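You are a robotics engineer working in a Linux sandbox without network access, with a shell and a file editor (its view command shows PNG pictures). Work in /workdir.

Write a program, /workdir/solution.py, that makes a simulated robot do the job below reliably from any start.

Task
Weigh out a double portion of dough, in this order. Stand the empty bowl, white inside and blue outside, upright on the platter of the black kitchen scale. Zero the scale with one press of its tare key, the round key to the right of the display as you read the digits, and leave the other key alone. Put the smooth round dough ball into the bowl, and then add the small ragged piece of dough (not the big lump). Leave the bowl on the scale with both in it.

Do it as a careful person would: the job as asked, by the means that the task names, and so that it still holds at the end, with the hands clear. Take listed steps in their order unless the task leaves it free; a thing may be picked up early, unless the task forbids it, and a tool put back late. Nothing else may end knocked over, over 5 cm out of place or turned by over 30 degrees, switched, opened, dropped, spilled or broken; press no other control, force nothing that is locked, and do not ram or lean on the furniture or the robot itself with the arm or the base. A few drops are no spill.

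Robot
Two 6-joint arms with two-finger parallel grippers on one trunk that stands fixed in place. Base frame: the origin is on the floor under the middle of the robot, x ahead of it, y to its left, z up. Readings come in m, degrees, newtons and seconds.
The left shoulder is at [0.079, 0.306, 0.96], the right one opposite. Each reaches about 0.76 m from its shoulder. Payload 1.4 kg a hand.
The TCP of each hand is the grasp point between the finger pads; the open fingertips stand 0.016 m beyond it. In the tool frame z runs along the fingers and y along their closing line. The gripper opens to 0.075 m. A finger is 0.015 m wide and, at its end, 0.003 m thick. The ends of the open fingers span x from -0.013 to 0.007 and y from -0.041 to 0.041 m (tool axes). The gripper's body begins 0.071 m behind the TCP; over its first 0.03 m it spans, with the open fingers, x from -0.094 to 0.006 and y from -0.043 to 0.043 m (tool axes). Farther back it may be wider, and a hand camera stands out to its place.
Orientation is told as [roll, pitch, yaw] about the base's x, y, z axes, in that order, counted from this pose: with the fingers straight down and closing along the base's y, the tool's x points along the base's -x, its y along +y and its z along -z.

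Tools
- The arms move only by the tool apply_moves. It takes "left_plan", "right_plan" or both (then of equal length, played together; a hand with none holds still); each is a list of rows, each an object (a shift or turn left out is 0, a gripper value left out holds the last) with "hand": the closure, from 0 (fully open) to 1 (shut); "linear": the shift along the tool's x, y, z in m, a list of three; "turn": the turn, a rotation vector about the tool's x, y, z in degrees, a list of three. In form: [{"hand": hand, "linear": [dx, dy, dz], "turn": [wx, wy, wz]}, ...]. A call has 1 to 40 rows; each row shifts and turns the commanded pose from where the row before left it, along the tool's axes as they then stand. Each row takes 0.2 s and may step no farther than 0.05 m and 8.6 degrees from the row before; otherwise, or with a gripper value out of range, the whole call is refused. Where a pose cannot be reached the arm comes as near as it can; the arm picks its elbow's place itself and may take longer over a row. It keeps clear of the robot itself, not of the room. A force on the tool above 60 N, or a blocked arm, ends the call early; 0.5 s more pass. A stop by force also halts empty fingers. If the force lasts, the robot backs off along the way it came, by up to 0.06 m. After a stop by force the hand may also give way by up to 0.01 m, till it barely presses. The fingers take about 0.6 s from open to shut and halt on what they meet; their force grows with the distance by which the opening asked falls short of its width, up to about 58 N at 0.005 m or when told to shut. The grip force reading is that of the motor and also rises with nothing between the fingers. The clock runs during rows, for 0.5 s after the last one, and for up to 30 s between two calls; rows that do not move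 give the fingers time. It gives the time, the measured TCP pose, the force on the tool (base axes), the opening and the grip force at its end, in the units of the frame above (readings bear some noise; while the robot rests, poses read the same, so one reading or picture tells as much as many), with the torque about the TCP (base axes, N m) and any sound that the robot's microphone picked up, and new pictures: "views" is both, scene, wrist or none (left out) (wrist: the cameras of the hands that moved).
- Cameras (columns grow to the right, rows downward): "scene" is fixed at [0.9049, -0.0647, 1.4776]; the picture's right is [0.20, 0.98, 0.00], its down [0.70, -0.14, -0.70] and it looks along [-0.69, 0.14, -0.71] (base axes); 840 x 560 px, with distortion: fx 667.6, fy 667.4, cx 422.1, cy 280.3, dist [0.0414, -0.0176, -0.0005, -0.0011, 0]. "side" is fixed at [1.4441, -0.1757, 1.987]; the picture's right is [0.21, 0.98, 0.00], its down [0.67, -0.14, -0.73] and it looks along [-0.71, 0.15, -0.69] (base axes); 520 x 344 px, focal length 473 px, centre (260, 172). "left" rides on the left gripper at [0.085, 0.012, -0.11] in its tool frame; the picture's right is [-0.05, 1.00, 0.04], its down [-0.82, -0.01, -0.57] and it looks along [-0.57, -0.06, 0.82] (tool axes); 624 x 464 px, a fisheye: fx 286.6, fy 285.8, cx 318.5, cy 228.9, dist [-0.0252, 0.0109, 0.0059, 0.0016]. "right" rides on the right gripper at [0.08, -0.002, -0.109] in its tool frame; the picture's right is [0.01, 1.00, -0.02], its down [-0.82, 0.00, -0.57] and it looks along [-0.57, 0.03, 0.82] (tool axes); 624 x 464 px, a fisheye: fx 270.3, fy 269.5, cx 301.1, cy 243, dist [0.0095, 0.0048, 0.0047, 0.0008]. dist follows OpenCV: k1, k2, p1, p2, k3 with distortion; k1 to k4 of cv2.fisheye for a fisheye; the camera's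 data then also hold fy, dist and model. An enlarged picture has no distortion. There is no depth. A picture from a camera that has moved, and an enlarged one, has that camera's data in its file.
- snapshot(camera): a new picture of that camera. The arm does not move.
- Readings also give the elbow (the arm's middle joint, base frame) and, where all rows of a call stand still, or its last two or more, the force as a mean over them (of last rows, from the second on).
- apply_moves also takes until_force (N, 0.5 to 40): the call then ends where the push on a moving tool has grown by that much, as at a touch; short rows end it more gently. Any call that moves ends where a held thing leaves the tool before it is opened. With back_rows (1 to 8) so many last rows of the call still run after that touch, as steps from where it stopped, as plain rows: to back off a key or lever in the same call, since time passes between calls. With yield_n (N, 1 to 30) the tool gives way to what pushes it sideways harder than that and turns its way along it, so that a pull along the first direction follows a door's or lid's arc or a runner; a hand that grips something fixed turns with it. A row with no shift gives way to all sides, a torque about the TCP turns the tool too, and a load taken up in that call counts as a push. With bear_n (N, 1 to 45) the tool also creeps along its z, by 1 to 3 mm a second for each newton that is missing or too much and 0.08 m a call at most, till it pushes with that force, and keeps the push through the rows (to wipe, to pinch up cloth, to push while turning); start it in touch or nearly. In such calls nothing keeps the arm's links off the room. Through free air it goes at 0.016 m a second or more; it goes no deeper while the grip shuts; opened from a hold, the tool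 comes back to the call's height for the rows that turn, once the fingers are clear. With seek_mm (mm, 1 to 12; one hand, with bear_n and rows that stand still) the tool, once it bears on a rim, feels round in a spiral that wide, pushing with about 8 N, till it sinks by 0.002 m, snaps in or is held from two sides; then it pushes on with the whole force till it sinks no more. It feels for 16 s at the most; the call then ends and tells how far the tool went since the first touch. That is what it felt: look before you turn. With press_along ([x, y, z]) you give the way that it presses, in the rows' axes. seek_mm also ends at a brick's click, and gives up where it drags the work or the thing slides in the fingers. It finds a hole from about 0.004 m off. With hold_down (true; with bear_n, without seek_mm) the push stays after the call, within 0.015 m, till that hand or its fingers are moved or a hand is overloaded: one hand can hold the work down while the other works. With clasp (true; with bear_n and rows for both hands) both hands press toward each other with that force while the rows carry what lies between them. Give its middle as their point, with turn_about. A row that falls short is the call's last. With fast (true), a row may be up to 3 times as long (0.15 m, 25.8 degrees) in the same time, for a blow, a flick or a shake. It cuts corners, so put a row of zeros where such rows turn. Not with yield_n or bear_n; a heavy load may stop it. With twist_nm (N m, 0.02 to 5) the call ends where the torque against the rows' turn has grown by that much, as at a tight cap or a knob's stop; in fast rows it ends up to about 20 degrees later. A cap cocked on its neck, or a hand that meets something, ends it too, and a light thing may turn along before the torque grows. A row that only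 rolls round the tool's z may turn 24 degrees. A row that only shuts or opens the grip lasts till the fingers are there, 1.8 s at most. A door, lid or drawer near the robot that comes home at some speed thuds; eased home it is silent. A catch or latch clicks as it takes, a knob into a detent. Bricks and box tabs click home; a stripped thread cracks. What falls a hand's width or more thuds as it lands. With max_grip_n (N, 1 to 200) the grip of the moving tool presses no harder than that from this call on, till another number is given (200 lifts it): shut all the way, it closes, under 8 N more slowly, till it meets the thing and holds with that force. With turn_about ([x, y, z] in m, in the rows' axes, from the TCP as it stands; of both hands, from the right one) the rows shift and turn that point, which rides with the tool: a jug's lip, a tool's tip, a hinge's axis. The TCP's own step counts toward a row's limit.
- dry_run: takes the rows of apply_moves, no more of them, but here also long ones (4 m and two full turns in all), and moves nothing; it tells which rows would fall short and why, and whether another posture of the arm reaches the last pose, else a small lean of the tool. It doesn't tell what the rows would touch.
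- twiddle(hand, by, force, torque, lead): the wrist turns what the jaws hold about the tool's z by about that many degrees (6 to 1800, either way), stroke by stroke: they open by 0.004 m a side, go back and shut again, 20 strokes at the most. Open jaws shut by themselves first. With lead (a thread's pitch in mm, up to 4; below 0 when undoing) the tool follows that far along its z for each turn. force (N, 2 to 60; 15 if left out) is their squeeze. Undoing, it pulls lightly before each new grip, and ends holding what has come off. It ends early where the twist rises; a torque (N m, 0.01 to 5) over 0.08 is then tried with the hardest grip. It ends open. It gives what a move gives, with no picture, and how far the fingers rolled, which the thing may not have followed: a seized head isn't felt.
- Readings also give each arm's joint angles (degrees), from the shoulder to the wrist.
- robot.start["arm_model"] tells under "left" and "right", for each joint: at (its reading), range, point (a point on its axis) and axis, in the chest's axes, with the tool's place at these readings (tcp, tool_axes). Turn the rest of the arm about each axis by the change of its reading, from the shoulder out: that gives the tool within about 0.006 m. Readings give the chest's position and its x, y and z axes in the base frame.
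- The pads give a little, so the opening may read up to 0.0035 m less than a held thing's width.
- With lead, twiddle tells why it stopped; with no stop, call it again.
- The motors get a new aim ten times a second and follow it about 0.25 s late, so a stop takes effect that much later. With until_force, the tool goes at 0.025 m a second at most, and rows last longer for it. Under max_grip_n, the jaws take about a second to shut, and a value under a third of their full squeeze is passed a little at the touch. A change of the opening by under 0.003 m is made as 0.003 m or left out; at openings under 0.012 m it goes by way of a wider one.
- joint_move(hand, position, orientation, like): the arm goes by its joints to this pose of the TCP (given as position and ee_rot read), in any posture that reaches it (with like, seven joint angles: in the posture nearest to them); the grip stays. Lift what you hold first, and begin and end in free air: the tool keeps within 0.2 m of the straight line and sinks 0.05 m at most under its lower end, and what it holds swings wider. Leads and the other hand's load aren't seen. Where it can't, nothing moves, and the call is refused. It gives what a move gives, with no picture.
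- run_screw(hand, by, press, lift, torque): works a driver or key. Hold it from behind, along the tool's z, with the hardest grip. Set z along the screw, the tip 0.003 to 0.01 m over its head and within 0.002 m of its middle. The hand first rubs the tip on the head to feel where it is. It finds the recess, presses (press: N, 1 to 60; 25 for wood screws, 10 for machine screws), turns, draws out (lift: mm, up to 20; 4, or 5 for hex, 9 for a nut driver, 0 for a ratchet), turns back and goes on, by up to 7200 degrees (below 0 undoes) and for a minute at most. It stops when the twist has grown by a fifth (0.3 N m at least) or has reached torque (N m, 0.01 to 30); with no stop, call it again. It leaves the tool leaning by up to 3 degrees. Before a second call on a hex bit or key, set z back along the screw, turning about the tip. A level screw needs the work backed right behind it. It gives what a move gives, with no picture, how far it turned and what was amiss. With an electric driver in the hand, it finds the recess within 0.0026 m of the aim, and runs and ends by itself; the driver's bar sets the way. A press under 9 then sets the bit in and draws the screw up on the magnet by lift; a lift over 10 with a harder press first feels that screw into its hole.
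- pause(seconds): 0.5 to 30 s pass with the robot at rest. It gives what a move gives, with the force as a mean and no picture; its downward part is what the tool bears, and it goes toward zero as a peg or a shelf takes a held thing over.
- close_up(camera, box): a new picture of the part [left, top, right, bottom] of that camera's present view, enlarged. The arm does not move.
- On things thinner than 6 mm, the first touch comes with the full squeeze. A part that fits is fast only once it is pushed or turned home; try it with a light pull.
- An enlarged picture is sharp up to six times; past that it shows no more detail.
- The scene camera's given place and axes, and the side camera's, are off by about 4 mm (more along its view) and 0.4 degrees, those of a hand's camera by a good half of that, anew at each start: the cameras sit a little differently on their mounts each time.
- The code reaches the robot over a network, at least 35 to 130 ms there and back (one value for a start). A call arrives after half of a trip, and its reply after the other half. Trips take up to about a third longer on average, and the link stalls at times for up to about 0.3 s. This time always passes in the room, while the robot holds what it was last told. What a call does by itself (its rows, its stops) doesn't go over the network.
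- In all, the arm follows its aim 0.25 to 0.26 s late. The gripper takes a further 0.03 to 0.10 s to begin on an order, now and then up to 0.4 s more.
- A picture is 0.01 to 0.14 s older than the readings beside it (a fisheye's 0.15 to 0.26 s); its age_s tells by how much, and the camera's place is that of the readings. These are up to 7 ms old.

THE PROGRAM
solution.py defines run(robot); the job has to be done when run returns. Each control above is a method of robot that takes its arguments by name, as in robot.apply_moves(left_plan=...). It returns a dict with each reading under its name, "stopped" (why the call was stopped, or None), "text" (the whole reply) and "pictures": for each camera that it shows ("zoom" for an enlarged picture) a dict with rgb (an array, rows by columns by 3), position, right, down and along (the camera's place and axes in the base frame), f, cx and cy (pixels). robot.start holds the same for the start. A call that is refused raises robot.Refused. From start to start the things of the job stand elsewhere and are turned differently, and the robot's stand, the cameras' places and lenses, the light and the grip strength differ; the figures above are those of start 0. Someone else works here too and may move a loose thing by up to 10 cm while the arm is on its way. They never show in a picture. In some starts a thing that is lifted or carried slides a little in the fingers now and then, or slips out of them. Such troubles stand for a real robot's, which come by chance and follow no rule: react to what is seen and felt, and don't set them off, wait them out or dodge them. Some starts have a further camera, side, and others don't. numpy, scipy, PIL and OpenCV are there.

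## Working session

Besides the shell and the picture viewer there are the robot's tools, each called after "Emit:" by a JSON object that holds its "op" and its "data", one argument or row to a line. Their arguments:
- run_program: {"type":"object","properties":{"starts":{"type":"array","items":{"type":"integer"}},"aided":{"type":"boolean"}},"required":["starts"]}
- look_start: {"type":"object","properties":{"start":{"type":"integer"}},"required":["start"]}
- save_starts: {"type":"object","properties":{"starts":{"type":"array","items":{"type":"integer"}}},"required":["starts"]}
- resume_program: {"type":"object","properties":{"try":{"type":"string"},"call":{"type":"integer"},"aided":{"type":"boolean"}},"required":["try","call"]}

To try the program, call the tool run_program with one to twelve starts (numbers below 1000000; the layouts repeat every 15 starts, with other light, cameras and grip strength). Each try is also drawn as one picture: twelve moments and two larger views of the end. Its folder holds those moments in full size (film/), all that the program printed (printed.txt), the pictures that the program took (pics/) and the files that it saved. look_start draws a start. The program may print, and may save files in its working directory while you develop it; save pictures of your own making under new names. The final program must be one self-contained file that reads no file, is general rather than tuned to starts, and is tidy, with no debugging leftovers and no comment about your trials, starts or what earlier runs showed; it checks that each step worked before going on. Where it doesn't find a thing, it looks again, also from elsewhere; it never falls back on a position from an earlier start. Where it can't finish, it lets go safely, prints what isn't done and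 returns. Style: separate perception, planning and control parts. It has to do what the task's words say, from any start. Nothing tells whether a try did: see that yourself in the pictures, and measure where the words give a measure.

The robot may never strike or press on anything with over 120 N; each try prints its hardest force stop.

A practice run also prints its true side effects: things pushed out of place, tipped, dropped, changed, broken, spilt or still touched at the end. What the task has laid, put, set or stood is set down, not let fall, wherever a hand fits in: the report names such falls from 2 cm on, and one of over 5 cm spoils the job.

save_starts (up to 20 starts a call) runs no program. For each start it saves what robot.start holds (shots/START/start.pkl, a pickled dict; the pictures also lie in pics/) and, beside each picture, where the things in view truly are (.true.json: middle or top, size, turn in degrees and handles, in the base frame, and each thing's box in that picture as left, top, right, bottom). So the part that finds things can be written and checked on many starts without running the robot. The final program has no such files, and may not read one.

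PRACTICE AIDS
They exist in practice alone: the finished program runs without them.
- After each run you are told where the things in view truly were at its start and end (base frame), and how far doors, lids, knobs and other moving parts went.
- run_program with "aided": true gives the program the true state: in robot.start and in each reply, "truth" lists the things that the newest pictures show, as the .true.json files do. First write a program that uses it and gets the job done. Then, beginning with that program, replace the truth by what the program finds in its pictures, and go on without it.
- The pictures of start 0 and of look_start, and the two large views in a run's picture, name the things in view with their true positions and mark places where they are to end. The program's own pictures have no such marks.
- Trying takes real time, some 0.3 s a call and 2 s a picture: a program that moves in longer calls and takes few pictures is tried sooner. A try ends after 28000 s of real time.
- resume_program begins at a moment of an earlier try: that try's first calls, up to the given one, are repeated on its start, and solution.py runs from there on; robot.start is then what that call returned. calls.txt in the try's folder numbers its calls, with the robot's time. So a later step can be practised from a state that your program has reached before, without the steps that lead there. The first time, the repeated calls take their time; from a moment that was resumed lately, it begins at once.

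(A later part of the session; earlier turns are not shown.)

```bash
cd /workdir/dev && cat parts/22_hand* parts/25_reg*
```

```text
def finger_points(gap, spacing):
    """Points along the edges of both fingers, in the tool frame."""
    rings = np.array([[(x, gap / 2 + y, z) for x, y in ((heel, 0), (0.007, 0), (0.007, thick), (heel, thick))]
                      for z, heel, thick in FINGER_SECTIONS])
    edges = [*zip(rings[:-1].reshape(-1, 3), rings[1:].reshape(-1, 3)), *zip(rings[-1], np.roll(rings[-1], 1, 0))]
    points = np.concatenate([line(a, b, spacing) for a, b in edges])
    return np.r_[points, points * [1, -1, 1]]


def without_gripper(view, gap):
    """A hand view that is placed in the tool frame, less the part that the gripper covers."""
    plate = np.array(list(itertools.product((-0.094, 0.006), (-0.06, 0.06), (-0.058, -0.085, -0.13))))
    for part in (*np.split(finger_points(gap, 0.01), 2), plate):
        view = view.without(part)
    return view


def fit_mount(view, gap):
    """The shift of a hand view (placed in the tool frame) that puts the fingers' outline on their dark edges."""
    half = np.concatenate([np.linspace(a, b, 12) for a, b in FINGER_OUTLINE]) + [0, gap / 2, 0]
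    across = np.sign(half[:, :1]) * [0, 0.0006, 0]
    points, across = np.r_[half, half * [1, -1, 1]], np.r_[across, -across]
    shift = np.zeros(3)
    for step, count in ((0.0015, 7), (0.0007, 3), (0.0003, 3)):
        shifts = shift + step * np.array(list(itertools.product(range(-count, count + 1), repeat=3)))
        outer, inner = (np.log(view.sample(points + side - shifts[:, None])[0].mean(-1) + 10)
                        for side in (across, -across))
        scores = np.tanh((outer - inner) / 0.8).mean(1)
        shift = shifts[scores.argmax()]
    return shift, scores.max()


def grain(view, grid):
    """The pattern of the table's top on a level grid, freed of the lighting, and where it is seen."""
    rgb, seen = view.sample(grid)
    if not seen.any():
        return np.zeros(seen.shape, np.float32), np.zeros(seen.shape, np.float32)
    grey = rgb.mean(-1)
    step = grid[0, 1, 0] - grid[0, 0, 0]
    tone = cv2.medianBlur(grey.astype(np.uint8), 2 * int(0.02 / step) + 1)
    seen &= tone > 0.45 * np.percentile(grey[seen], 85)
    inside = cv2.erode(seen.astype(np.uint8), disc(2)).astype(np.float32)
    level = np.log(grey + 25) * inside
    detail = (blur(level, 1) / (blur(inside, 1) + 1e-4) - blur(level, 4) / (blur(inside, 4) + 1e-4)) * inside
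    return detail / np.sqrt(blur(detail ** 2, 4) + 0.008 ** 2), inside


def grid_flow(view, points):
    """How points of a level plane shift in x and y when the camera shifts and turns: shape (..., 2, 6)."""
    way = points - view.p
    motion = np.concatenate([np.broadcast_to(np.eye(3), way.shape[:-1] + (3, 3)),
                             np.cross(np.eye(3), way[..., None, :])], -2)
    slope = (way[..., :2] / way[..., 2:])[..., None, :]
    return np.swapaxes(motion[..., :2] - slope * motion[..., 2:], -1, -2)


class Table:
    """The table's grain in the scene picture: the map in which the hands' true places are found."""

    def __init__(self, scene):
        self.scene = scene
        self.z = TABLE_GUESS
        self.drift = np.zeros(7)  # corrections so far: the scene camera's shift and turn, the table's height
        self.prior = np.diag(1 / np.array([0.003] * 3 + [0.005] * 3 + [0.03]) ** 2)

    def adopt(self, picture):
        """A later picture of the scene camera, with that camera's corrected place."""
        view = View(picture)
        view.shift(self.drift[:6])
        return view

    def vote(self, view, span):
        """Turns the view by the rotation, up to span about each axis, on which most patches agree."""
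        height = view.p[2] - self.z
        step, half, reach = max(0.002, height / 110), 10, 24
        grid = level_grid([*view.p[:2], self.z], min(2.5 * height, 0.55), step)
        mine, inside = grain(view, grid)
        theirs, known = grain(self.scene, grid)
        theirs = np.pad(theirs, reach)
        t = np.linspace(-span, span, 2 * int(span / 0.013) + 1)
        turns = np.stack(np.meshgrid(t, t, t), -1).reshape(-1, 3)
        moves = np.c_[np.cross(turns, view.p - view.pivot), turns]
        votes = -0.1 * norm(turns)
        for i, j in itertools.product(range(half, len(grid) - half, half), repeat=2):
            patch = np.s_[i - half:i + half + 1, j - half:j + half + 1]
            if inside[patch].mean() > 0.7 and known[patch].any():
                around = theirs[i - half:i + half + 1 + 2 * reach, j - half:j + half + 1 + 2 * reach]
                match = cv2.matchTemplate(around, mine[patch], cv2.TM_CCORR) / mine[patch].size
                match = np.pad(cv2.dilate(np.maximum(match, 0) ** 2, np.ones((3, 3))), 1)
                shift = np.rint(grid_flow(view, grid[i, j]) @ moves.T / step).astype(int)
                column, row = np.clip(shift + reach + 1, 0, 2 * reach + 2)
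                votes += match[row, column]
        view.shift(moves[votes.argmax()])

    def register(self, view, span, survey=False):
        """Moves a hand view to where its grain matches the map; gives the matched area and the place's covariance.

        With survey, the table's height and the scene camera's place are corrected as well."""
        first_p, first_R = view.p.copy(), view.R.copy()
        at_tcp = np.eye(6)
        at_tcp[:3, 3:] = np.cross(np.eye(3), view.pivot - view.p).T
        prior = at_tcp.T @ np.diag(1 / np.array([0.004] * 3 + [0.06] * 3) ** 2) @ at_tcp
        if survey:
            prior = block_diag(prior, self.prior)
        self.vote(view, span)
        for step in [0.005] * 5 + [0.003] * 4 + [0.0018] * 3:
            height = view.p[2] - self.z
            grid = level_grid([*view.p[:2], self.z], min(2.5 * height, 0.45), step)
            (mine, inside), (theirs, known) = grain(view, grid), grain(self.scene, grid)
            match = 2 * blur(mine * theirs, 6) / (blur(mine ** 2 + theirs ** 2, 6) + 0.1) * inside * known
            used = match > 0.3
            points = grid[used]
            weight = 0.05 * np.minimum(2 * match[used] - 0.6, 1) ** 2
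            weight /= 1 + (norm(points - view.p) ** 2 / height / 0.6) ** 2
            flow = grid_flow(view, points)
            drift = np.r_[view.p - first_p, turn_of(view.R @ first_R.T)]
            if survey:
                other = grid_flow(self.scene, points)
                flow = np.concatenate([flow, -other, (other - flow)[..., 2:3]], -1)
                drift = np.r_[drift, self.drift]
            gy, gx = np.gradient((mine + theirs) / 2 / step)
            J = gx[used, None] * flow[:, 0] + gy[used, None] * flow[:, 1]
            information = J.T @ (J * weight[:, None]) + prior
            change = np.linalg.solve(information, J.T @ (weight * (mine - theirs)[used]) - prior @ drift)
            view.shift(change[:6])
            if survey:
                self.correct(change[6:])
        return (match > 0.55).sum() * step ** 2, np.linalg.inv(information[:6, :6])

    def correct(self, change):
        self.drift += change
        self.scene.shift(change[:6])
        self.z += change[6]
```

```bash
cd /workdir/dev && cat parts/30_things* parts/35_display*
```

```text
@dataclass
class Bowl:
    rim: np.ndarray  # the middle of the rim
    axis: np.ndarray
    radius: float
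    score: float = 0.0

    @property
    def foot(self):
        return self.rim - BOWL_HEIGHT * self.axis


@dataclass
class Scale:
    display: np.ndarray  # the middle of the display, at the keys' height
    angle: float  # the heading in which the digits are read, from left to right
    score: float = 0.0
    keys_seen: tuple = (False, False)  # whether the other key and the tare key were plainly seen

    def point(self, right, back, up=0.0):
        return self.display + rot(2, self.angle) @ [right, back, up]

    @property
    def tare_key(self):
        return self.point(KEY_SIDE, 0)

    @property
    def platter(self):
        return self.point(0, DISPLAY_TO_PLATTER, PLATTER_HEIGHT - KEY_HEIGHT)

    def covers(self, points, margin=0.0):
        local = (points - self.point(0, DISPLAY_TO_MIDDLE)) @ rot(2, self.angle)
        return (np.abs(local[..., :2]) < SCALE_HALF + margin).all(-1)


@dataclass
class Dough:
    kind: str  # "ball" or "piece"
    middle: np.ndarray
    angle: float  # the heading of its length
    length: float
    width: float
    score: float = 0.0

    @property
    def foot(self):
        return self.middle - (BALL_RADIUS if self.kind == "ball" else PIECE_HEIGHT / 2) * UP

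    def extent(self, way):
        """How wide it is along a direction."""
        along = way @ heading(self.angle)
        return np.sqrt(self.width ** 2 + (self.length ** 2 - self.width ** 2) * along ** 2)


def edge_field(level, seen, sigma, floor):
    """Gradient directions, near unit length where the gradient is well above floor."""
    gy, gx = np.gradient(blur(level, sigma))
    scale = cv2.erode(seen.astype(np.uint8), disc(2)) / (np.hypot(gx, gy) + floor)
    return np.dstack([gx * scale, gy * scale]).astype(np.float32)


def ring_score(field, radius):
    """For each pixel, how much of a circle round it is the edge of something brighter inside (at most 1)."""
    t = np.arange(-int(radius) - 2, int(radius) + 3)
    x, y = np.meshgrid(t, t)
    r = np.hypot(x, y) + 1e-9
    band = np.maximum(0, 1 - np.abs(r - radius))
    return -sum(cv2.filter2D(field[..., k], -1, (band * c / r / band.sum()).astype(np.float32),
                             borderType=cv2.BORDER_CONSTANT) for k, c in enumerate((x, y)))


def peaks(score, apart, floor, most):
    """Row and column of the highest local maxima."""
    score = score.astype(np.float32)
    found = np.argwhere((score >= cv2.dilate(score, np.ones((2 * apart + 1,) * 2))) & (score > floor))
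    return sorted(map(tuple, found), key=lambda at: -score[at])[:most]


def circle_points(middle, axis, radius, count):
    """Points of a circle, and their outward directions."""
    u = unit(np.cross([0, 1, 0], axis))
    a = np.arange(count)[:, None] * 2 * np.pi / count
    outward = np.cos(a) * u + np.sin(a) * np.cross(axis, u)
    return middle + radius * outward, outward


def whiteness(rgb):
    return np.log(rgb.min(-1) + 20)


def fit_rim(view, bowl, held=False):
    """Fits the rim's circle to the edge of the white inside: a standing bowl's place and size, a held one's pose."""
    def model(x):
        if held:
            return Bowl(bowl.rim + x[:3], unit(bowl.axis + np.r_[x[3:], 0] / bowl.radius), bowl.radius)
        return Bowl(bowl.rim + np.r_[x[:2], 0], UP, bowl.radius + x[2])

    def misses(x, rays):
        b = model(x)
        hits = view.p + rays * ((b.rim - view.p) @ b.axis / (rays @ b.axis))[:, None]
        return norm(hits - b.rim) - b.radius

    x = np.zeros(5 if held else 3)
    for reach in (0.016, 0.008, 0.004) if held else (0.008, 0.004):
        b = model(x)
        ring, outward = circle_points(b.rim, b.axis, b.radius, 120)
        strip = ring[:, None] + np.arange(-reach - 0.002, reach + 0.0021, 0.0005)[:, None] * outward[:, None]
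        rgb, seen = view.sample(strip)
        fall = -np.gradient(blur(np.exp(whiteness(rgb)), 1.0), axis=1)[:, 4:-4]
        rows = np.flatnonzero(seen.all(1) & (fall.max(1) > 1.5))
        if len(rows) < 25:
            return None
        rays = unit(strip[rows, fall[rows].argmax(1) + 4] - view.p)
        x = least_squares(lambda x: np.r_[misses(x, rays), 0.1 * x], x, loss="cauchy", f_scale=0.0007,
                          x_scale=0.001).x
    b = model(x)
    b.score = (np.abs(misses(x, rays)) < 0.0015).sum() / max(seen.all(1).sum(), 60)
    return b


def blueness(view, bowl):
    """How much bluer than the inside the bowl's outside is on the side toward the camera."""
    toward = np.arctan2(*(view.p - bowl.rim)[1::-1])
    outward = heading(toward + np.linspace(-1.2, 1.2, 25))[:, None]
    depth = np.linspace(0.001, 0.02, 12)[:, None]
    wall, seen = view.sample(bowl.rim + outward * (bowl.radius + 0.001 - 0.2 * depth) - depth * UP)
    inside = view.sample(bowl.rim - outward * 3 * depth)[0]
    tint = [np.log((rgb[..., 2] + 8) / (rgb[..., 0] + 8)) for rgb in (wall, inside)]
    return np.median(tint[0].max(1)[seen.any(1)]) - np.median(tint[1]) if seen.any() else 0.0


def find_bowl(view, stand_z, near, reach):
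    """The upright bowl whose foot is at the height stand_z, within reach of near."""
    step = 0.003
    grid = level_grid([*near[:2], stand_z + BOWL_HEIGHT], reach + 0.09, step)
    rgb, seen = view.sample(grid)
    field = edge_field(whiteness(rgb), seen, 1.0, 0.04)
    score = np.max([ring_score(field, size * BOWL_RADIUS / step) for size in (0.95, 1.0, 1.05)], 0)
    score[norm((grid - near)[..., :2]) > reach] = 0
    for at in peaks(score, 8, 0.2, 4):
        bowl = fit_rim(view, Bowl(grid[at], UP, BOWL_RADIUS))
        if bowl and bowl.score > 0.6 and abs(bowl.radius / BOWL_RADIUS - 1) < 0.1:
            from_above = unit(view.p - bowl.rim)[2] > 0.85 or norm((view.p - bowl.rim)[:2]) < 0.15
            if from_above or blueness(view, bowl) > 0.15:
                return bowl
    return None


def scale_outline():
    """Points of the scale's rounded outline, measured from its display, and their outward directions."""
    a = np.arange(56) * 2 * np.pi / 56
    c = np.stack([np.cos(a), np.sin(a)], -1)
    c /= (c ** 4).sum(-1, keepdims=True) ** 0.25
    return c * SCALE_HALF + [0, DISPLAY_TO_MIDDLE], unit(c ** 3 / SCALE_HALF)


def find_scale(view, table_z, near, reach):
    """The scale whose display is within reach of near: lit digits between two keys, at one end of a dark body."""
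    step = 0.002
    grid = level_grid([*near[:2], table_z + KEY_HEIGHT], reach + 0.22, step)
    rgb, seen = view.sample(grid)
    if not seen.any():
        return None
    level = np.log(rgb.mean(-1) + 15)
    strokes = blur(cv2.morphologyEx(level, cv2.MORPH_TOPHAT, disc(3)) * seen, 3.5)
    strokes[norm((grid - near)[..., :2]) > reach] = 0
    keys = cv2.dilate(ring_score(edge_field(level, seen, 0.8, 0.08), KEY_RADIUS / step), np.ones((3, 3)))
    field = edge_field(level, seen, 2.0, 0.04)
    pale = blur(seen & (level > np.percentile(level[seen], 70) - 0.35), 2.0)
    outline, outward = scale_outline()
    body = np.concatenate([outline[::4] - depth * outward[::4] for depth in (0.015, 0.045)])
    angles = np.radians(np.arange(0, 360, 3))
    turns = rot(2, angles)[:, :2, :2].transpose(0, 2, 1)
    nudges = np.array(list(itertools.product(range(-4, 5), repeat=2)))
    best = None
    for peak in peaks(strokes, 8, 0.1, 10):
        cells = np.array(peak) + nudges

        def values(image, offsets):
            at = cells[:, None, None] + np.rint(offsets @ turns / step).astype(int)[..., ::-1]
            return image[at[..., 0], at[..., 1]]

        score = ((values(field, outline) * (outward @ turns)).sum(-1).mean(-1)
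                 + values(keys, np.array([[-KEY_SIDE, 0], [KEY_SIDE, 0]])).mean(-1)
                 + np.minimum(values(strokes, np.zeros((1, 2)))[..., 0], 0.5) - values(pale, body).mean(-1))
        i, k = np.unravel_index(score.argmax(), score.shape)
        if score[i, k] > (best.score if best else 0.75):
            best = Scale(grid[tuple(cells[i])], angles[k], score[i, k])
    if not best:
        return None
    scale = fit_keys(view, best)
    support = outline_support(view, scale)
    return scale if (support > 0.68 and all(scale.keys_seen)) or (support > 0.9 and scale.score > 1.5) else None


def confirm_scale(view, known):
    """The scale, if it still stands where it was."""
    scale = fit_keys(view, known)
    return scale if outline_support(view, scale) > (0.88, 0.7, 0.4)[sum(scale.keys_seen)] else None


def outline_support(view, scale):
    """The share of the scale's visible outline that has the dark body inside it and the table outside."""
    outline, outward = scale_outline()
    points = np.pad(outline + np.array([-0.007, 0.009, 0.009])[:, None, None] * outward, ((0, 0), (0, 0), (0, 1)))
    points[2, :, 2] = -KEY_HEIGHT
    rgb, seen = view.sample(scale.display + points @ rot(2, scale.angle).T)
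    inner, *outer = (np.log(rgb + 10) @ [2, 0, -1])[:, seen.all(0)]
    return (np.max(outer, 0) > inner + 0.25).sum() / max(len(inner), 10)


def fit_keys(view, scale):
    """Sets the scale's place by the round edges of its two keys."""
    step = 0.0004
    found, scores = [], []
    for side in (-KEY_SIDE, KEY_SIDE):
        grid = level_grid(scale.point(side, 0), 0.02, step)
        rgb, seen = view.sample(grid)
        field = edge_field(np.log(rgb.mean(-1) + 60), seen, 1.5, 0.008)
        score = np.max([ring_score(field, size * KEY_RADIUS / step) for size in (0.9, 1.0, 1.1)], 0)
        score[norm(grid - scale.point(side, 0)) > 0.008] = 0
        scores.append(score.max())
        found.append(grid.reshape(-1, 3)[score.argmax()])
    plain = [score > 0.55 for score in scores]
    if all(plain) and abs(norm(found[1] - found[0]) - 2 * KEY_SIDE) > 0.006:
        plain[np.argmin(scores)] = False
    angle, display = scale.angle, scale.display
    if all(plain):
        angle = np.arctan2(*(found[1] - found[0])[1::-1])
    if plain[1]:
        display = found[1] - KEY_SIDE * heading(angle)
    elif plain[0]:
        display = found[0] + KEY_SIDE * heading(angle)
    return Scale(display, angle, scale.score, tuple(plain))


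def facing_grid(view, middle, half, step):
    """A square of points round middle, at right angles to the line of sight."""
    along = unit(middle - view.p)
    right = unit(np.cross(view.R[:, 1], along))
    return middle + level_grid([0, 0, 0], half, step) @ np.array([right, np.cross(along, right), along])


def trace_outline(level, middle):
    """The closed line round middle along which the picture darkens most outward, and the darkening along it."""
    radii, count = np.arange(8, 68), 64
    ways = heading(np.arange(count) * 2 * np.pi / count)[:, :2]
    polar = cv2.remap(blur(level, 1.2), (middle + radii[:, None] * ways[:, None]).astype(np.float32), None,
                      cv2.INTER_LINEAR, borderMode=cv2.BORDER_REPLICATE)
    ground = np.median(polar[:, -8:])
    bright = np.clip((polar - ground) / max(np.median(polar[:, :8]) - ground, 0.1), -0.1, 1)
    fall = -np.gradient(polar, axis=1)
    gain = np.minimum(fall, 0.08) / 0.08 + 0.5 * np.cumsum(bright - 0.4, axis=1)
    bend = 0.05 * (radii[:, None] - radii) ** 2
    total, back = np.zeros(len(radii)), []
    for k in range(3 * count):
        back.append((total - bend).argmax(1))
        total = (total - bend).max(1) + gain[k % count]
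    path = [total.argmax()]
    for links in back[:0:-1]:
        path.append(links[path[-1]])
    path = np.array(path[::-1][count:2 * count])
    rows = np.arange(count)
    contrast = polar[rows, np.maximum(path - 5, 0)] - polar[rows, np.minimum(path + 5, len(radii) - 1)]
    return middle + radii[path, None] * ways, contrast


def outline_moments(outline):
    """The middle and the covariance of the area within an outline."""
    origin = outline.mean(0)
    m = cv2.moments((outline - origin).astype(np.float32))
    return (origin + np.array([m["m10"], m["m01"]]) / m["m00"],
            np.array([[m["mu20"], m["mu11"]], [m["mu11"], m["mu02"]]]) / m["m00"])


def examine_dough(view, spot, stand_z, wood):
    """The round ball or the ragged piece, if the bright spot is one of them; wood is the table's log colour."""
    step = 0.0005
    grid = facing_grid(view, spot, 0.04, step)
    rgb, seen = view.sample(grid)
    colour = np.log(rgb + 8)
    level = colour[..., 1]
    creases = cv2.morphologyEx(blur(level, 1.2), cv2.MORPH_BLACKHAT, disc(6))
    around = seen & (np.abs(norm(grid - spot) - 0.03) < 0.005)
    if around.sum() < 500:
        return None
    ground = np.median(colour[around], 0) - wood
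    if np.abs(np.diff(ground)).max() > 0.1 + 0.1 * abs(ground[1]):
        return None

    field = edge_field(level, seen, 1.5, 0.015)
    sizes = BALL_RADIUS * np.linspace(0.88, 1.2, 9)
    rings = np.array([ring_score(field, size / step) for size in sizes]) * (norm(grid - spot) < 0.014)
    k, i, j = np.unravel_index(rings.argmax(), rings.shape)
    out = norm(grid - grid[i, j]) / sizes[k]
    roundness = rings.max() / max(seen[np.abs(out - 1) < 0.15].mean(), 0.75)
    if roundness > 0.68 and creases[out < 0.7].mean() < 0.005:
        middle = view.at_height(grid[i, j], stand_z + BALL_RADIUS)
        return Dough("ball", middle, 0.0, 2 * sizes[k], 2 * sizes[k], rings.max())

    middle = np.array([j, i], float) if rings.max() > 0.5 else np.full(2, len(grid) // 2, float)
    for _ in range(2):
        outline, contrast = trace_outline(level, middle)
        middle = outline_moments(outline)[0]
    inner = cv2.erode(cv2.fillPoly(np.zeros(level.shape, np.uint8), [outline.astype(np.int32)], 1), disc(6)) > 0
    if not (0.011 < np.sqrt(cv2.contourArea(outline.astype(np.float32)) / np.pi) * step < 0.024
            and seen[inner].all() and creases[inner].mean() > 0.003 and np.percentile(contrast, 25) > 0.12
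            and np.median(level[inner]) > wood[1] - 0.2 and ground[1] > -0.8):
        return None
    edge = grid[0, 0] + outline @ np.array([grid[0, 1] - grid[0, 0], grid[1, 0] - grid[0, 0]])
    middle, spread = outline_moments(view.at_height(edge, stand_z + PIECE_HEIGHT / 2)[:, :2])
    smear = (spot - view.p)[:2] / (spot - view.p)[2] * PIECE_HEIGHT / 4
    variances, axes = np.linalg.eigh(spread - np.outer(smear, smear))
    width, length = np.clip(4 * np.sqrt(np.abs(variances)), 0.02, 0.055)
    return Dough("piece", np.r_[middle, stand_z + PIECE_HEIGHT / 2], np.arctan2(*axes[::-1, 1]), length, width,
                 min(np.percentile(contrast, 25), 0.4) + rings.max())


def bright_spots(view, stand_z, near, reach, allowed):
    """Places where something of a dough portion's size is brighter than all round it."""
    grid = level_grid([*near[:2], stand_z + 0.011], reach, 0.003)
    seen = view.sample(grid)[1] & allowed(grid) & (norm((grid - near)[..., :2]) < reach)
    uv = view.project(grid)
    per_metre = (view.focal[0] / (norm(grid - view.p) if view.fisheye else (grid - view.p) @ view.R[:, 2]))[..., None]
    level = blur(np.log(view.rgb[..., 1] + 8), 1.0)

    def ring(radius, count):
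        ways = heading(np.arange(count) * 2 * np.pi / count)[:, :2]
        return np.sort([cv2.remap(level, (uv + radius * per_metre * way).astype(np.float32), None, cv2.INTER_LINEAR,
                                  borderMode=cv2.BORDER_REPLICATE) for way in ways], 0)

    score = ring(0.005, 6)[1:5].mean(0) - np.minimum(ring(0.018, 16)[-4], ring(0.029, 16)[-3])
    return [grid[at] for at in peaks(blur(score, 1.0) * seen, 7, 0.06, 12)]


def find_dough(view, kind, stand_z, near, reach, allowed):
    """The ball or the piece within reach of near, at a place that the test allowed passes."""
    rgb, seen = view.sample(level_grid([*WORK_MIDDLE, stand_z], 0.22, 0.005))
    if not seen.any():
        return None
    rgb = rgb[seen]
    wood = np.log(np.median(rgb[rgb[:, 1] >= 0.5 * np.percentile(rgb[:, 1], 70)], 0) + 8)
    found = [examine_dough(view, spot, stand_z, wood) for spot in bright_spots(view, stand_z, near, reach, allowed)]
    return max((d for d in found if d and d.kind == kind), key=lambda d: d.score, default=None)


def read_display(view, scale):
    """The lit strokes as an upright picture with values from 0 to 1, or None where they aren't plainly seen."""
    right, back = np.meshgrid(np.arange(-0.033, 0.033, DISPLAY_STEP), np.arange(0.011, -0.011, -DISPLAY_STEP))
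    rgb, seen = view.sample(scale.display + np.stack([right, back, np.zeros_like(right)], -1) @ rot(2, scale.angle).T)
    strokes = cv2.morphologyEx(blur(rgb.mean(-1), 0.8), cv2.MORPH_TOPHAT, disc(8))
    lit = np.percentile(strokes, 98)
    return np.minimum(strokes / lit, 1) if seen.mean() > 0.95 and lit > 25 else None


def shows_one_digit(reading):
    columns = np.sort(reading[5:-5], 0)[-5]
    return np.ptp(np.flatnonzero(columns > 0.55 * columns.max())) * DISPLAY_STEP < 0.037


def reading_change(first, second):
    """How much two readings differ, at the digit where they differ most (0 to 1)."""
    first, second = blur(first, 1.5), blur(second, 1.5)[8:-8, 8:-8]
    column, row = cv2.minMaxLoc(cv2.matchTemplate(first, second, cv2.TM_SQDIFF))[2]
    first = first[row:row + second.shape[0], column:column + second.shape[1]]
    return blur(np.abs(first - second), 1.5).max()


def bowl_contents(view, bowl):
    """Points, 1 mm apart, of what lies in the bowl and is yellower than its inside."""
    grid = level_grid(bowl.foot + (BOWL_FLOOR + BALL_RADIUS) * UP, 0.055, 0.001)
    rgb, seen = view.sample(grid)
    seen &= ((norm((grid - bowl.rim)[..., :2]) < 0.055)
             & (norm(view.at_height(grid, bowl.rim[2]) - bowl.rim) < bowl.radius - 0.007))
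    if not seen.any():
        return grid[seen]
    colour = np.log(blur(rgb, 1.5) + 8)
    yellow = colour[..., :2].mean(-1) - colour[..., 2]
    dough = seen & (yellow > np.median(yellow[seen]) + 0.05)
    return grid[cv2.morphologyEx(dough.astype(np.uint8), cv2.MORPH_OPEN, disc(3)) > 0]
```

```bash
cd /workdir/dev && cat parts/40_kin* parts/50_plan*
```

```text
# ---------------------------------------------------------------- the arms' model

class Kinematics:
    """One arm as its motors read it: a turning shoulder, three parallel joints, a wrist pitch and a roll."""

    SHOULDER, UPPER, FORE, LAST, BEND = 0.02, 0.264, 0.25224, 0.074, np.radians(13.76)
    WRIST_TO_TCP = np.array([0.044, 0.0, 0.1663])

    def __init__(self, side):
        self.base = np.array([0.06, 0.3 * side, 0.9601])
        self.low = np.radians([-148, -88, 25, -88, -88, -118])
        self.high = np.radians([148, 118, 175, 88, 88, 118])

    def forward(self, q):
        upper = q[..., 1]
        fore, last = upper + q[..., 2] - self.BEND, upper + q[..., 2] + q[..., 3]
        out = self.SHOULDER + self.UPPER * np.sin(upper) + self.FORE * np.sin(fore) + self.LAST * np.sin(last)
        up = self.UPPER * np.cos(upper) + self.FORE * np.cos(fore) + self.LAST * np.cos(last)
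        R = rot(2, q[..., 0]) @ rot(1, last) @ rot(0, q[..., 4]) @ rot(2, q[..., 5])
        return self.base + out[..., None] * heading(q[..., 0]) + up[..., None] * UP + R @ self.WRIST_TO_TCP, R

    def inverse(self, p, R):
        """The joint angles for a pose; one out of reach gives angles beyond the limits."""
        wrist = p - R @ self.WRIST_TO_TCP - self.base
        pan = np.arctan2(wrist[..., 1], wrist[..., 0])
        M = rot(2, -pan) @ R
        last = np.arctan2(M[..., 0, 2], M[..., 2, 2]) % (2 * np.pi)
        out = norm(wrist[..., :2]) - self.SHOULDER - self.LAST * np.sin(last)
        up = wrist[..., 2] - self.LAST * np.cos(last)
        fold = np.arccos(np.clip((out ** 2 + up ** 2 - self.UPPER ** 2 - self.FORE ** 2)
                                 / (2 * self.UPPER * self.FORE), -1, 1))
        upper = np.arctan2(out, up) - np.arctan2(self.FORE * np.sin(fold), self.UPPER + self.FORE * np.cos(fold))
        elbow = fold + self.BEND
        return np.stack([pan, upper, elbow, last - upper - elbow, -np.arcsin(np.clip(M[..., 1, 2], -1, 1)),
                         np.arctan2(M[..., 1, 0], M[..., 1, 1])], -1)

    def margin(self, q):
        return np.minimum(q - self.low, self.high - q).min(-1)


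class ArmModel:
    """Where the hand truly is at given readings: offsets of the joints and of the base, fitted to its sightings."""

    SPREAD = np.array([0.01] + [0.05] * 5 + [0.005] * 3 + [0.005] * 3)
    PLAY = np.array([0.002] * 3 + [0.007] * 3)

    def __init__(self, side):
        self.kinematics = Kinematics(side)
        self.offsets = np.zeros(12)
        self.sightings = []

    def pose(self, q, offsets=None):
        offsets = self.offsets if offsets is None else offsets
        p, R = self.kinematics.forward(q + offsets[:6])
        base, lean = self.kinematics.base, turn(offsets[9:])
        return (p - base) @ lean.T + base + offsets[6:9], lean @ R

    def joints(self, p, R):
        base, lean = self.kinematics.base, turn(self.offsets[9:])
        return self.kinematics.inverse((p - base - self.offsets[6:9]) @ lean + base, lean.T @ R) - self.offsets[:6]

    def margin(self, q):
        return np.minimum(self.kinematics.margin(q), self.kinematics.margin(q + self.offsets[:6]))

    def learn(self, q, p, R, covariance):
        """Takes in that the hand was seen at p, R. The newest sighting counts most, as the joints have play."""
        self.sightings.append((q, p, R, covariance))
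        qs, ps, Rs, covariances = map(np.array, zip(*self.sightings[-12:]))
        age = np.arange(len(qs))[::-1, None, None]
        weights = np.linalg.inv(np.linalg.cholesky(covariances + (0.03 + age) * np.diag(self.PLAY ** 2)))

        def misses(offsets):
            p, R = self.pose(qs, offsets)
            miss = np.c_[p - ps, turn_of(R @ Rs.transpose(0, 2, 1))]
            return np.r_[(weights @ miss[..., None]).ravel(), offsets / self.SPREAD]

        self.offsets = least_squares(misses, self.offsets, x_scale=self.SPREAD).x


# ---------------------------------------------------------------- planning

class Trouble(Exception):
    """A step that didn't work out."""


class NoRoom(Trouble):
    """A pose that the hand can't get to."""


class NotFound(Trouble):
    """A thing that no camera sees from anywhere."""


class Slipped(Trouble):
    """The robot felt a held thing leave the fingers."""


@dataclass
class Room:
    """What is known of the things on the table."""
    table_z: float
    scale: Scale = None
    bowl: Bowl = None
    ball: Dough = None
    piece: Dough = None

    def distances(self, points):
        """The distances from points to each thing that is known."""
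        found = []
        if self.scale:
            local = (points - self.scale.point(0, DISPLAY_TO_MIDDLE)) @ rot(2, self.scale.angle)
            aside = box_distance(np.abs(local[..., :2]) - SCALE_HALF + 0.035) - 0.035
            found.append(box_distance(np.stack([aside, local[..., 2]], -1)))
            found.append(norm(points - self.scale.point(-KEY_SIDE, 0)) - KEY_RADIUS - 0.004)
        if self.bowl:
            out, up = norm((points - self.bowl.rim)[..., :2]), points[..., 2] - self.bowl.rim[2]
            found.append(np.where(up > 0, np.hypot(out - self.bowl.radius + 0.001, up),
                                  np.abs(np.hypot(out, up - 0.01) - self.bowl.radius)) - 0.003)
        for dough in filter(None, (self.ball, self.piece)):
            local = (points - dough.middle) @ rot(2, dough.angle)
            half = np.array([dough.length / 2, dough.width / 2, norm(dough.middle - dough.foot) + 0.001])
            found.append(norm(local) * (1 - 1 / (norm(local / half) + 1e-9)))
        return found


def beam_distance(points):
    return box_distance(np.maximum(BEAM_LOW - points, points - BEAM_HIGH))


def post_distance(points, foot, radius):
    """The distance to an upright post that rises from foot."""
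    return box_distance(np.stack([norm((points - foot)[..., :2]) - radius, foot[2] - points[..., 2]], -1))


def hand_shape(gap, camera):
    """The hand as spheres in the tool frame: rows of x, y, z and radius."""
    corners = np.array([(0.006, 0.043), (0.006, -0.043), (-0.094, -0.043), (-0.094, 0.043)])
    plate = np.concatenate([line((*a, -0.078), (*b, -0.078), 0.01) for a, b in zip(corners, np.roll(corners, 1, 0))])
    housing = camera.p - 0.011 * camera.R[:, 2]
    cube = housing + np.array(list(itertools.product((-0.008, 0, 0.008), repeat=3))) @ camera.R.T
    parts = [(finger_points(gap, 0.01), 0.0), (plate, 0.005), (cube, 0.005),
             (line(housing, (-0.015, 0, housing[2]), 0.008), 0.006),
             (line((-0.044, 0, -0.1), (-0.044, 0, -0.19), 0.025), 0.031)]
    return np.concatenate([np.c_[points, np.full(len(points), radius)] for points, radius in parts])


def bowl_shape(bowl):
    """A bowl as spheres: rows of x, y, z and radius."""
    rings = [circle_points(bowl.rim - depth * bowl.axis, bowl.axis, size * bowl.radius, count)[0]
             for depth, size, count in ((0.0, 1.0, 28), (0.035, 0.82, 20), (BOWL_HEIGHT, 0.45, 10))]
    return np.pad(np.concatenate(rings), ((0, 0), (0, 1)))


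def dough_shape(dough):
    """A portion of dough as spheres: rows of x, y, z and radius."""
    end = heading(dough.angle) * (dough.length - dough.width) / 1.5
    return np.c_[dough.middle + [-end, 0 * end, end], np.full(3, PIECE_HEIGHT / 2)]


def hand_turn(yaw, tilt, roll=0.0):
    """Orientations from degrees; a positive tilt swings the fingertips toward the hand's camera."""
    return rot(2, np.radians(yaw)) @ rot(1, np.radians(tilt)) @ rot(0, np.radians(roll)) @ FINGERS_DOWN


class Planner:
    """Poses and paths, as joint angles, for one hand with a given opening and load."""

    def __init__(self, model, camera, room, other_hand, gap, load=None):
        self.model, self.camera, self.room, self.other_hand, self.gap = model, camera, room, other_hand, gap
        self.shape = hand_shape(gap, camera)
        self.body = np.flatnonzero(self.shape[:, 2] < -0.04)
        self.guarded = np.maximum(self.shape[:, 3], 0.005)  # the radii as the robot's own guard has them
        self.laden = load is not None
        if self.laden:
            self.shape = np.r_[self.shape, load]

    def clearances(self, q):
        """How much room is left, in m: to the table, the robot, each thing and the joints' limits."""
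        def placed(pose, count=None):
            return pose[0][..., None, :] + self.shape[:count, :3] @ np.swapaxes(pose[1], -1, -2)

        kinematics = self.model.kinematics
        p, R = self.model.pose(q)
        side_motor = p - R @ kinematics.WRIST_TO_TCP + R @ rot(2, -q[..., 5]) @ [-0.06, 0, 0]
        points = np.concatenate([placed((p, R)), side_motor[..., None, :]], -2)
        radii = np.r_[self.shape[:, 3], 0.042]
        on_robot = points - self.model.offsets[6:9]
        posts = np.min([post_distance(on_robot, np.array(foot), radius)
                        for foot, radius in (*ROBOT_POSTS, (self.other_hand, 0.1))], 0)
        height = points[..., 2] - self.room.table_z
        as_read = beam_distance(placed(kinematics.forward(q), len(self.guarded)) - [0.003, 0, 0.002]) - self.guarded
        found = [(d - radii).min(-1) for d in (height, beam_distance(on_robot), posts, *self.room.distances(points))]
        found += [3 * as_read.min(-1), (height - radii)[..., self.body].min(-1), 0.15 * self.model.margin(q) - 0.004]
        return np.stack(found, -1)

    def strain(self, q):
        """A cost that grows as room runs out."""
        room = self.clearances(q)
        return (np.exp(-np.maximum(room, 0) / 0.009) + (room < 0) * (1 - 400 * room)).sum(-1)

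    def best(self, poses, low, high, near, what):
        """The easiest posture of a family of poses, favouring those like near.

        poses maps arrays of parameters, each between low and high, to places, orientations and costs."""
        random = np.random.default_rng(0)
        span = np.subtract(high, low)
        tried = low + span * random.random((6000, len(span)))
        for spread in (0.06, 0.06, 0.04, 0.025, 0.015, 0.008, 0.0):
            p, R, cost = poses(*tried.T)
            q = self.model.joints(p, R)
            cost = (cost + 0.02 * (q[:, 4:] ** 2).sum(-1) + 0.1 * norm(q - near)
                    + 60 * np.maximum(-self.model.margin(q), 0))
            likely = np.argsort(cost)[:1600]
            cost = cost[likely] + np.concatenate([self.strain(part) for part in np.array_split(q[likely], 8)])
            fittest = likely[np.argsort(cost)[:12]]
            varied = tried[fittest].repeat(16, 0) + spread * span * random.normal(size=(12 * 16, len(span)))
            tried = np.r_[tried[fittest], np.clip(varied, low, high)]
        if self.clearances(q[fittest[0]]).min() < 0 or cost.min() > 20:
            raise NoRoom(f"there is no room for the hand to {what}")
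        return q[fittest[0]]

    def hidden(self, p, R, targets):
        """The share of these points that the camera doesn't have in plain view, for each pose."""
        way = np.reshape(targets, (-1, 3)) - p[:, None]
        uv = self.camera.project(way @ R)
        framed = (np.abs(uv - self.camera.size / 2) < self.camera.size / 2 - 30).all(-1)
        column, row = np.moveaxis(np.where(framed[..., None], uv, 0).astype(int), -1, 0)
        eye = p + R @ self.camera.p
        sight = np.linspace(way + p[:, None], eye[:, None], 24)[2:]
        hiding = [beam_distance(sight) - 0.006] + Room(0.0, bowl=self.room.bowl).distances(sight)
        return 1 - (framed & (self.camera.free[row, column] > 0) & (np.min(hiding, (0, 1)) > 0.004)).mean(-1)

    def step_out(self, q, length, turns=True):
        """A pose about this far from q, toward open space."""
        p, R = self.model.pose(q)
        yaw, rise, spin = combinations(np.radians(range(0, 360, 30)), np.radians([0, 15, 30, 45, 60, 75, 87]),
                                       range(5 if turns else 1))
        ways = heading(yaw) * np.cos(rise)[:, None] + np.sin(rise)[:, None] * UP
        spins = 4 * length * np.array([(0, 0, 0), (1, 0, 0), (-1, 0, 0), (0, 1, 0), (0, -1, 0)])[spin]
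        ends = self.model.joints(p + length * ways, turn(spins) @ R)
        cost = np.mean([self.strain(on_way) for on_way in np.linspace(q, ends, 4)[1:]], 0)
        return ends[np.argmin(cost - 0.1 * ways[:, 2] - 0.02 * ways[:, 0] + 0.03 * (spin > 0))]

    def clear(self, start, end):
        """Whether the straight way between two postures keeps its distance, the more so away from its ends."""
        length = norm(self.model.pose(end)[0] - self.model.pose(start)[0]) + 0.1 * np.abs(end - start)[3:].max()
        along = np.linspace(0, 1, int(length / 0.012) + 3)[:, None]
        room = self.clearances(start + along * (end - start))
        wanted = np.minimum(room[0] + 0.25 * length * along, room[-1] + 0.25 * length * (1 - along))
        wanted[:, -1] = room[:, -1]
        return bool((room > np.minimum(wanted, 0.028) - 0.004).all())

    def route(self, start, end):
        """Postures that lead from start to end; both ends work toward open space till they can be joined."""
        head, tail = [start], [end]
        pairs = [(0, 0)]
        for _ in range(24):
            for i, j in pairs:
                if self.clear(head[i], tail[j]):
                    return head[1:i + 1] + tail[j::-1]
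            tips = np.array([head[-1], tail[-1]])
            cramped = np.exp(-self.clearances(tips) / 0.015).sum(-1) - 4 * self.model.pose(tips)[0][:, 2]
            side = head if cramped[0] - 0.05 * len(head) > cramped[1] - 0.05 * len(tail) else tail
            side.append(self.step_out(side[-1], 0.03, turns=len(side) > 1))
            pairs = ([(len(head) - 1, j) for j in range(len(tail))] if side is head
                     else [(i, len(tail) - 1) for i in range(len(head))])
        raise Trouble("there is no clear way for the hand")

    def lookout(self, targets, near, distance, tried=()):
        """A posture in open space from which the camera sees the targets, away from the postures tried."""
        shunned = [p + R @ self.camera.p for p, R in map(self.model.pose, tried)]

        def poses(bearing, rise, far, yaw, tilt):
            R = hand_turn(yaw, tilt)
            ways = heading(bearing) * np.cos(rise)[:, None] + np.sin(rise)[:, None] * UP
            eye = np.reshape(targets, (-1, 3)).mean(0) + distance * far[:, None] * ways
            p = eye - R @ self.camera.p
            return p, R, (0.5 * np.cos(rise) ** 2 + 0.3 * np.abs(far - 1) + 12 * self.hidden(p, R, targets)
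                          + sum(2 * np.exp(-(norm(eye - other) / 0.09) ** 2) for other in shunned))

        return self.best(poses, [-np.pi, 0.4, 0.85, -180, -15], [np.pi, 1.55, 1.5, 180, 70], near, "look")

    def rim_pinch(self, bowl, near):
        """The posture with the bowl's wall between the fingers."""
        lean = turn_between(UP, bowl.axis)

        def poses(bearing, way_round, tilt):
            R = (lean @ rot(2, bearing) @ rot(1, PINCH_LEAN) @ rot(2, np.copysign(np.pi / 2, way_round))
                 @ rot(1, tilt) @ FINGERS_DOWN)
            wall = heading(bearing) * (bowl.radius - 0.002 - PINCH_DEPTH * np.tan(PINCH_LEAN)) - PINCH_DEPTH * UP
            return bowl.rim + wall @ lean.T - R @ [-0.005, 0, 0], R, 0.5 * tilt ** 2

        toward_arm = np.arctan2(*(self.model.kinematics.base - bowl.rim)[1::-1])
        return self.best(poses, [toward_arm - 2, -1, -0.4], [toward_arm + 2, 1, 0.4], near, "take the bowl")

    def bowl_set_down(self, held, foot, near):
        """The posture in which the held bowl (given in the tool frame) stands upright with its foot there."""
        now = self.model.pose(near)[1]
        upright = turn_between(now @ held.axis, UP) @ now

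        def poses(yaw):
            R = rot(2, yaw) @ upright
            return foot - R @ held.foot, R, 0.0

        return self.best(poses, [-np.pi], [np.pi], near, "set the bowl down")

    def key_press(self, above_key, near):
        """The posture with the shut fingers' lowest edge at this point."""
        def poses(yaw, tilt, roll):
            R = hand_turn(yaw, tilt, roll)
            edge = 0.001 - 0.004 * np.clip(tilt / 15, -1, 1)
            return above_key - edge[:, None] * R[..., 0] - TIP_Z * R[..., 2], R, 1.5 * (1 + R[:, 2, 2])

        return self.best(poses, [-180, -20, -30], [180, 42, 30], near, "press the key")

    def dough_grasp(self, dough, near):
        """The posture with the dough between the fingertips, across its width if there is room."""
        def poses(yaw, tilt, roll, shallow):
            R = hand_turn(yaw, tilt, roll)
            grip = shallow[:, None] / 2 * R[..., 0] + (DOUGH_GRIP_Z + shallow[:, None]) * R[..., 2]
            extent = dough.extent(R[..., 1])
            cost = (40 * (extent - dough.width) + 30 * (extent > self.gap - 0.01) + 200 * shallow
                    + 0.3 * (1 + R[:, 2, 2]) + 3 * R[:, 2, 1] ** 2)
            return dough.foot + BALL_RADIUS * UP - grip, R, cost

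        return self.best(poses, [-180, -20, -25, 0], [180, 46, 25, 0.005], near, f"take the dough {dough.kind}")

    def dough_set_down(self, held, floor, near):
        """The posture with the held point (tool frame) just above a free part of the bowl's floor."""
        def poses(yaw, tilt, bearing, aside):
            R = hand_turn(yaw, tilt)
            return floor + 0.004 * UP + aside[:, None] * (heading(bearing) + 0.15 * UP) - R @ held, R, 5 * aside

        return self.best(poses, [-180, -25, -np.pi, 0], [180, 15, np.pi, 0.028], near, "set the dough down")
```

```bash
cd /workdir/dev && cat parts/60_arm*
```

```text
# ---------------------------------------------------------------- control

@dataclass
class Load:
    """What a hand holds."""
    shape: np.ndarray  # spheres in the tool frame
    weight: float
    taken_at: np.ndarray  # the posture in which it was taken


class Arm:
    """Moves one soft arm and keeps track of where its hand truly is."""

    FRICTION = np.radians([0.2, 0.75, 0.35, 0.25, 0.35, 0.45])  # how far each joint trails its aim
    STIFFNESS = np.array([70, 70, 70, 15, 14, 8])  # N m for each radian
    TOLERANCE = np.radians([0.15, 0.15, 0.15, 0.25, 0.25, 0.6])

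    def __init__(self, robot, name):
        self.robot, self.name = robot, name
        self.model = ArmModel(1 if name == "left" else -1)
        self.read(robot.start)
        self.home = self.q
        self.aim = None
        self.lead = np.array([-self.FRICTION, self.FRICTION])  # learnt for either way of turning
        self.mount, self.mount_score = np.zeros(3), 0.35
        self.camera = self.in_tool_frame(robot.start["pictures"][name])
        self.load = None

    def read(self, reply):
        self.reply = reply
        self.as_read = (np.array(reply[f"{self.name}_position"], float),
                        Rotation.from_euler("xyz", reply[f"{self.name}_ee_rot"], degrees=True).as_matrix()
                        @ FINGERS_DOWN)
        self.q = self.model.kinematics.inverse(*self.as_read)
        self.gap, self.grip = reply[f"{self.name}_finger_gap"], reply[f"{self.name}_grip_force"]

    def send(self, rows, **options):
        self.read(self.robot.apply_moves(**{f"{self.name}_plan": rows}, **options))

    @property
    def pose(self):
        return self.model.pose(self.q)

    def in_tool_frame(self, picture):
        view, (p, R) = View(picture), self.as_read
        view.p, view.R = (view.p - p) @ R, R.T @ view.R
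        if self.mount_score < 0.55 and self.gap > 0.035:
            mount, score = fit_mount(view, self.gap)
            if score > self.mount_score:
                self.mount, self.mount_score = mount, score
        view.p = view.p + self.mount
        return without_gripper(view, self.gap)

    def look(self, table, survey=False):
        """A new view of the hand's camera, at its true place; and whether the table's grain confirmed that place."""
        self.send([{}], views="wrist")
        self.camera = self.in_tool_frame(self.reply["pictures"][self.name])
        p, R = self.pose
        expected = copy.copy(self.camera)
        expected.p, expected.R, expected.pivot = p + R @ self.camera.p, R @ self.camera.R, p
        for span in np.radians([2.5, 8] if self.model.sightings else [8]):
            view = copy.copy(expected)
            area, covariance = table.register(view, span, survey)
            true_R = view.R @ self.camera.R.T
            true_p = view.p - true_R @ self.camera.p
            if area > 0.22 * span and norm(true_p - p) < 0.012 + 0.15 * span:
                to_tcp = np.eye(6)
                to_tcp[:3, 3:] = np.cross(np.eye(3), true_p - view.p).T
                self.model.learn(self.q, true_p, true_R, to_tcp @ covariance @ to_tcp.T)
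                return view, True
        return expected, False

    def relax(self):
        """Sets the arm's aim to where it stands."""
        self.aim = self.q
        with contextlib.suppress(self.robot.Refused):
            self.read(self.robot.joint_move(hand=self.name, position=self.reply[f"{self.name}_position"],
                                            orientation=self.reply[f"{self.name}_ee_rot"],
                                            like=self.reply[f"{self.name}_joint angles"]))

    def rows_through(self, aims):
        p, R = self.model.kinematics.forward(np.asarray(aims))
        shifts = (np.diff(p, axis=0)[:, None] @ R[:-1])[:, 0]
        turns = np.degrees(turn_of(R[:-1].transpose(0, 2, 1) @ R[1:]))
        return [{"linear": s.tolist(), "turn": t.tolist()} for s, t in zip(shifts, turns)]

    def play(self, corners, paces):
        """Leads the aim through these postures at so many m a row, as far as the robot's own guard lets it go."""
        aims = [self.aim]
        for corner, pace in zip(corners, paces):
            count = 1
            while any(norm(row["linear"]) > pace or norm(row["turn"]) > 220 * pace
                      for row in self.rows_through(np.linspace(aims[-1], corner, count + 1))):
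                count += 1
            aims += list(np.linspace(aims[-1], corner, count + 1)[1:])
        for first in range(0, len(aims) - 1, 40):
            rows = self.rows_through(aims[first:first + 41])
            short = re.search(r"short: rows? (\d+)", self.robot.dry_run(**{f"{self.name}_plan": rows})["text"])
            rows = rows[:int(short[1]) - 1] if short else rows
            self.aim = aims[first + len(rows)]
            self.send(rows or [{}])
            stopped = self.reply["stopped"]
            if stopped:
                self.relax()
                raise (Slipped if "held thing" in stopped else Trouble)(stopped)
            if short:
                break

    def sag(self, q):
        """How far the load pulls each joint from its aim."""
        if not self.load:
            return np.zeros(6)
        p, R = self.model.kinematics.forward(q + 1e-4 * np.eye(7, 6))
        heights = (p + R @ self.load.shape[:, :3].mean(0))[:, 2]
        return -self.load.weight * (heights[:6] - heights[6]) / 1e-4 / self.STIFFNESS

    def leading(self, start, end, aim):
        """The aims that just overcome friction and sag at the start and at the end of a move."""
        moving = np.abs(end - start) > self.TOLERANCE
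        leads = self.lead - self.sag(end)
        lead = np.where(end > start, leads[1], leads[0])
        resting = np.clip(aim, *(end + leads))
        return [np.where(moving, start + lead, resting), np.where(moving, end + lead, resting)]

    def follow(self, path, paces):
        if self.aim is None:
            self.relax()
        corners, aims = [self.q, *path], [self.aim]
        for start, end in zip(corners, path):
            aims += self.leading(start, end, aims[-1])
        self.play(aims[1:], [pace for pair in zip([0.012] * len(path), paces) for pace in pair])
        if norm(self.model.pose(path[-1])[0] - self.pose[0]) > 0.03:
            self.play([self.q - self.sag(self.q)], [0.012])
            raise Trouble(f"the {self.name} arm was held up on its way")
        lag = np.clip(self.aim + self.sag(self.q) - self.q, -3 * self.FRICTION, 3 * self.FRICTION)
        for k, way in enumerate((-1, 1)):
            moved = way * (corners[-1] - corners[-2]) > self.TOLERANCE
            band = np.clip(way * (lag - self.lead[1 - k]), self.FRICTION, 2.5 * self.FRICTION)
            self.lead[k, moved], self.lead[1 - k, moved] = lag[moved], (lag - way * band)[moved]

    def settle(self, q, within):
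        """Works off what friction and sag leave of the way to q."""
        for _ in range(3):
            if norm(self.model.pose(q)[0] - self.pose[0]) > within:
                self.follow([q], [0.01])

    def travel(self, planner, q, within=0.005):
        path = planner.route(self.q, q)
        lengths = norm(np.diff(self.model.pose(np.array([self.q, *path]))[0], axis=0))
        self.follow(path, np.clip(lengths / 4, 0.008, 0.02 if planner.laden else 0.03))
        self.settle(q, within)

    def shift(self, by):
        p, R = self.pose
        q = self.model.joints(p + by, R)
        self.follow([q], [0.008])
        self.settle(q, 0.006)

    def sink(self, depth, step):
        """Lowers the aim step by step; yields how far it lies below the hand once that has come to a stand."""
        start, (p, R) = self.q, self.pose
        way = self.model.joints(p - 0.01 * UP, R) - start
        aim = self.leading(start, start + way, self.aim)[0]
        for sunk in np.arange(step, depth, step):
            before = self.pose[0][2]
            self.play([aim + way * sunk / 0.01], [0.005])
            now = self.pose[0][2]
            yield now - (p[2] - sunk) if before - now < 0.4 * step else 0.0

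    def set_gap(self, gap, force=200):
        self.send([{"hand": float(np.clip(1 - gap / FULL_GAP, 0, 1))}], max_grip_n=force)
        if force < 200:
            self.send([{}, {}])

    def squeeze(self, gap):
        """Closes on something soft in small steps, to this opening or on till it is felt; gives whether it was."""
        self.set_gap(gap + 0.012)
        while self.gap > 0.012 and (self.gap > gap + 0.0015 or self.grip < DOUGH_GRIP_N):
            self.set_gap(self.gap - 0.0031)
        felt = self.grip >= DOUGH_GRIP_N
        self.set_gap(self.gap)  # dough doesn't spring back, so the fingers must not give up any overshoot
        return felt
```

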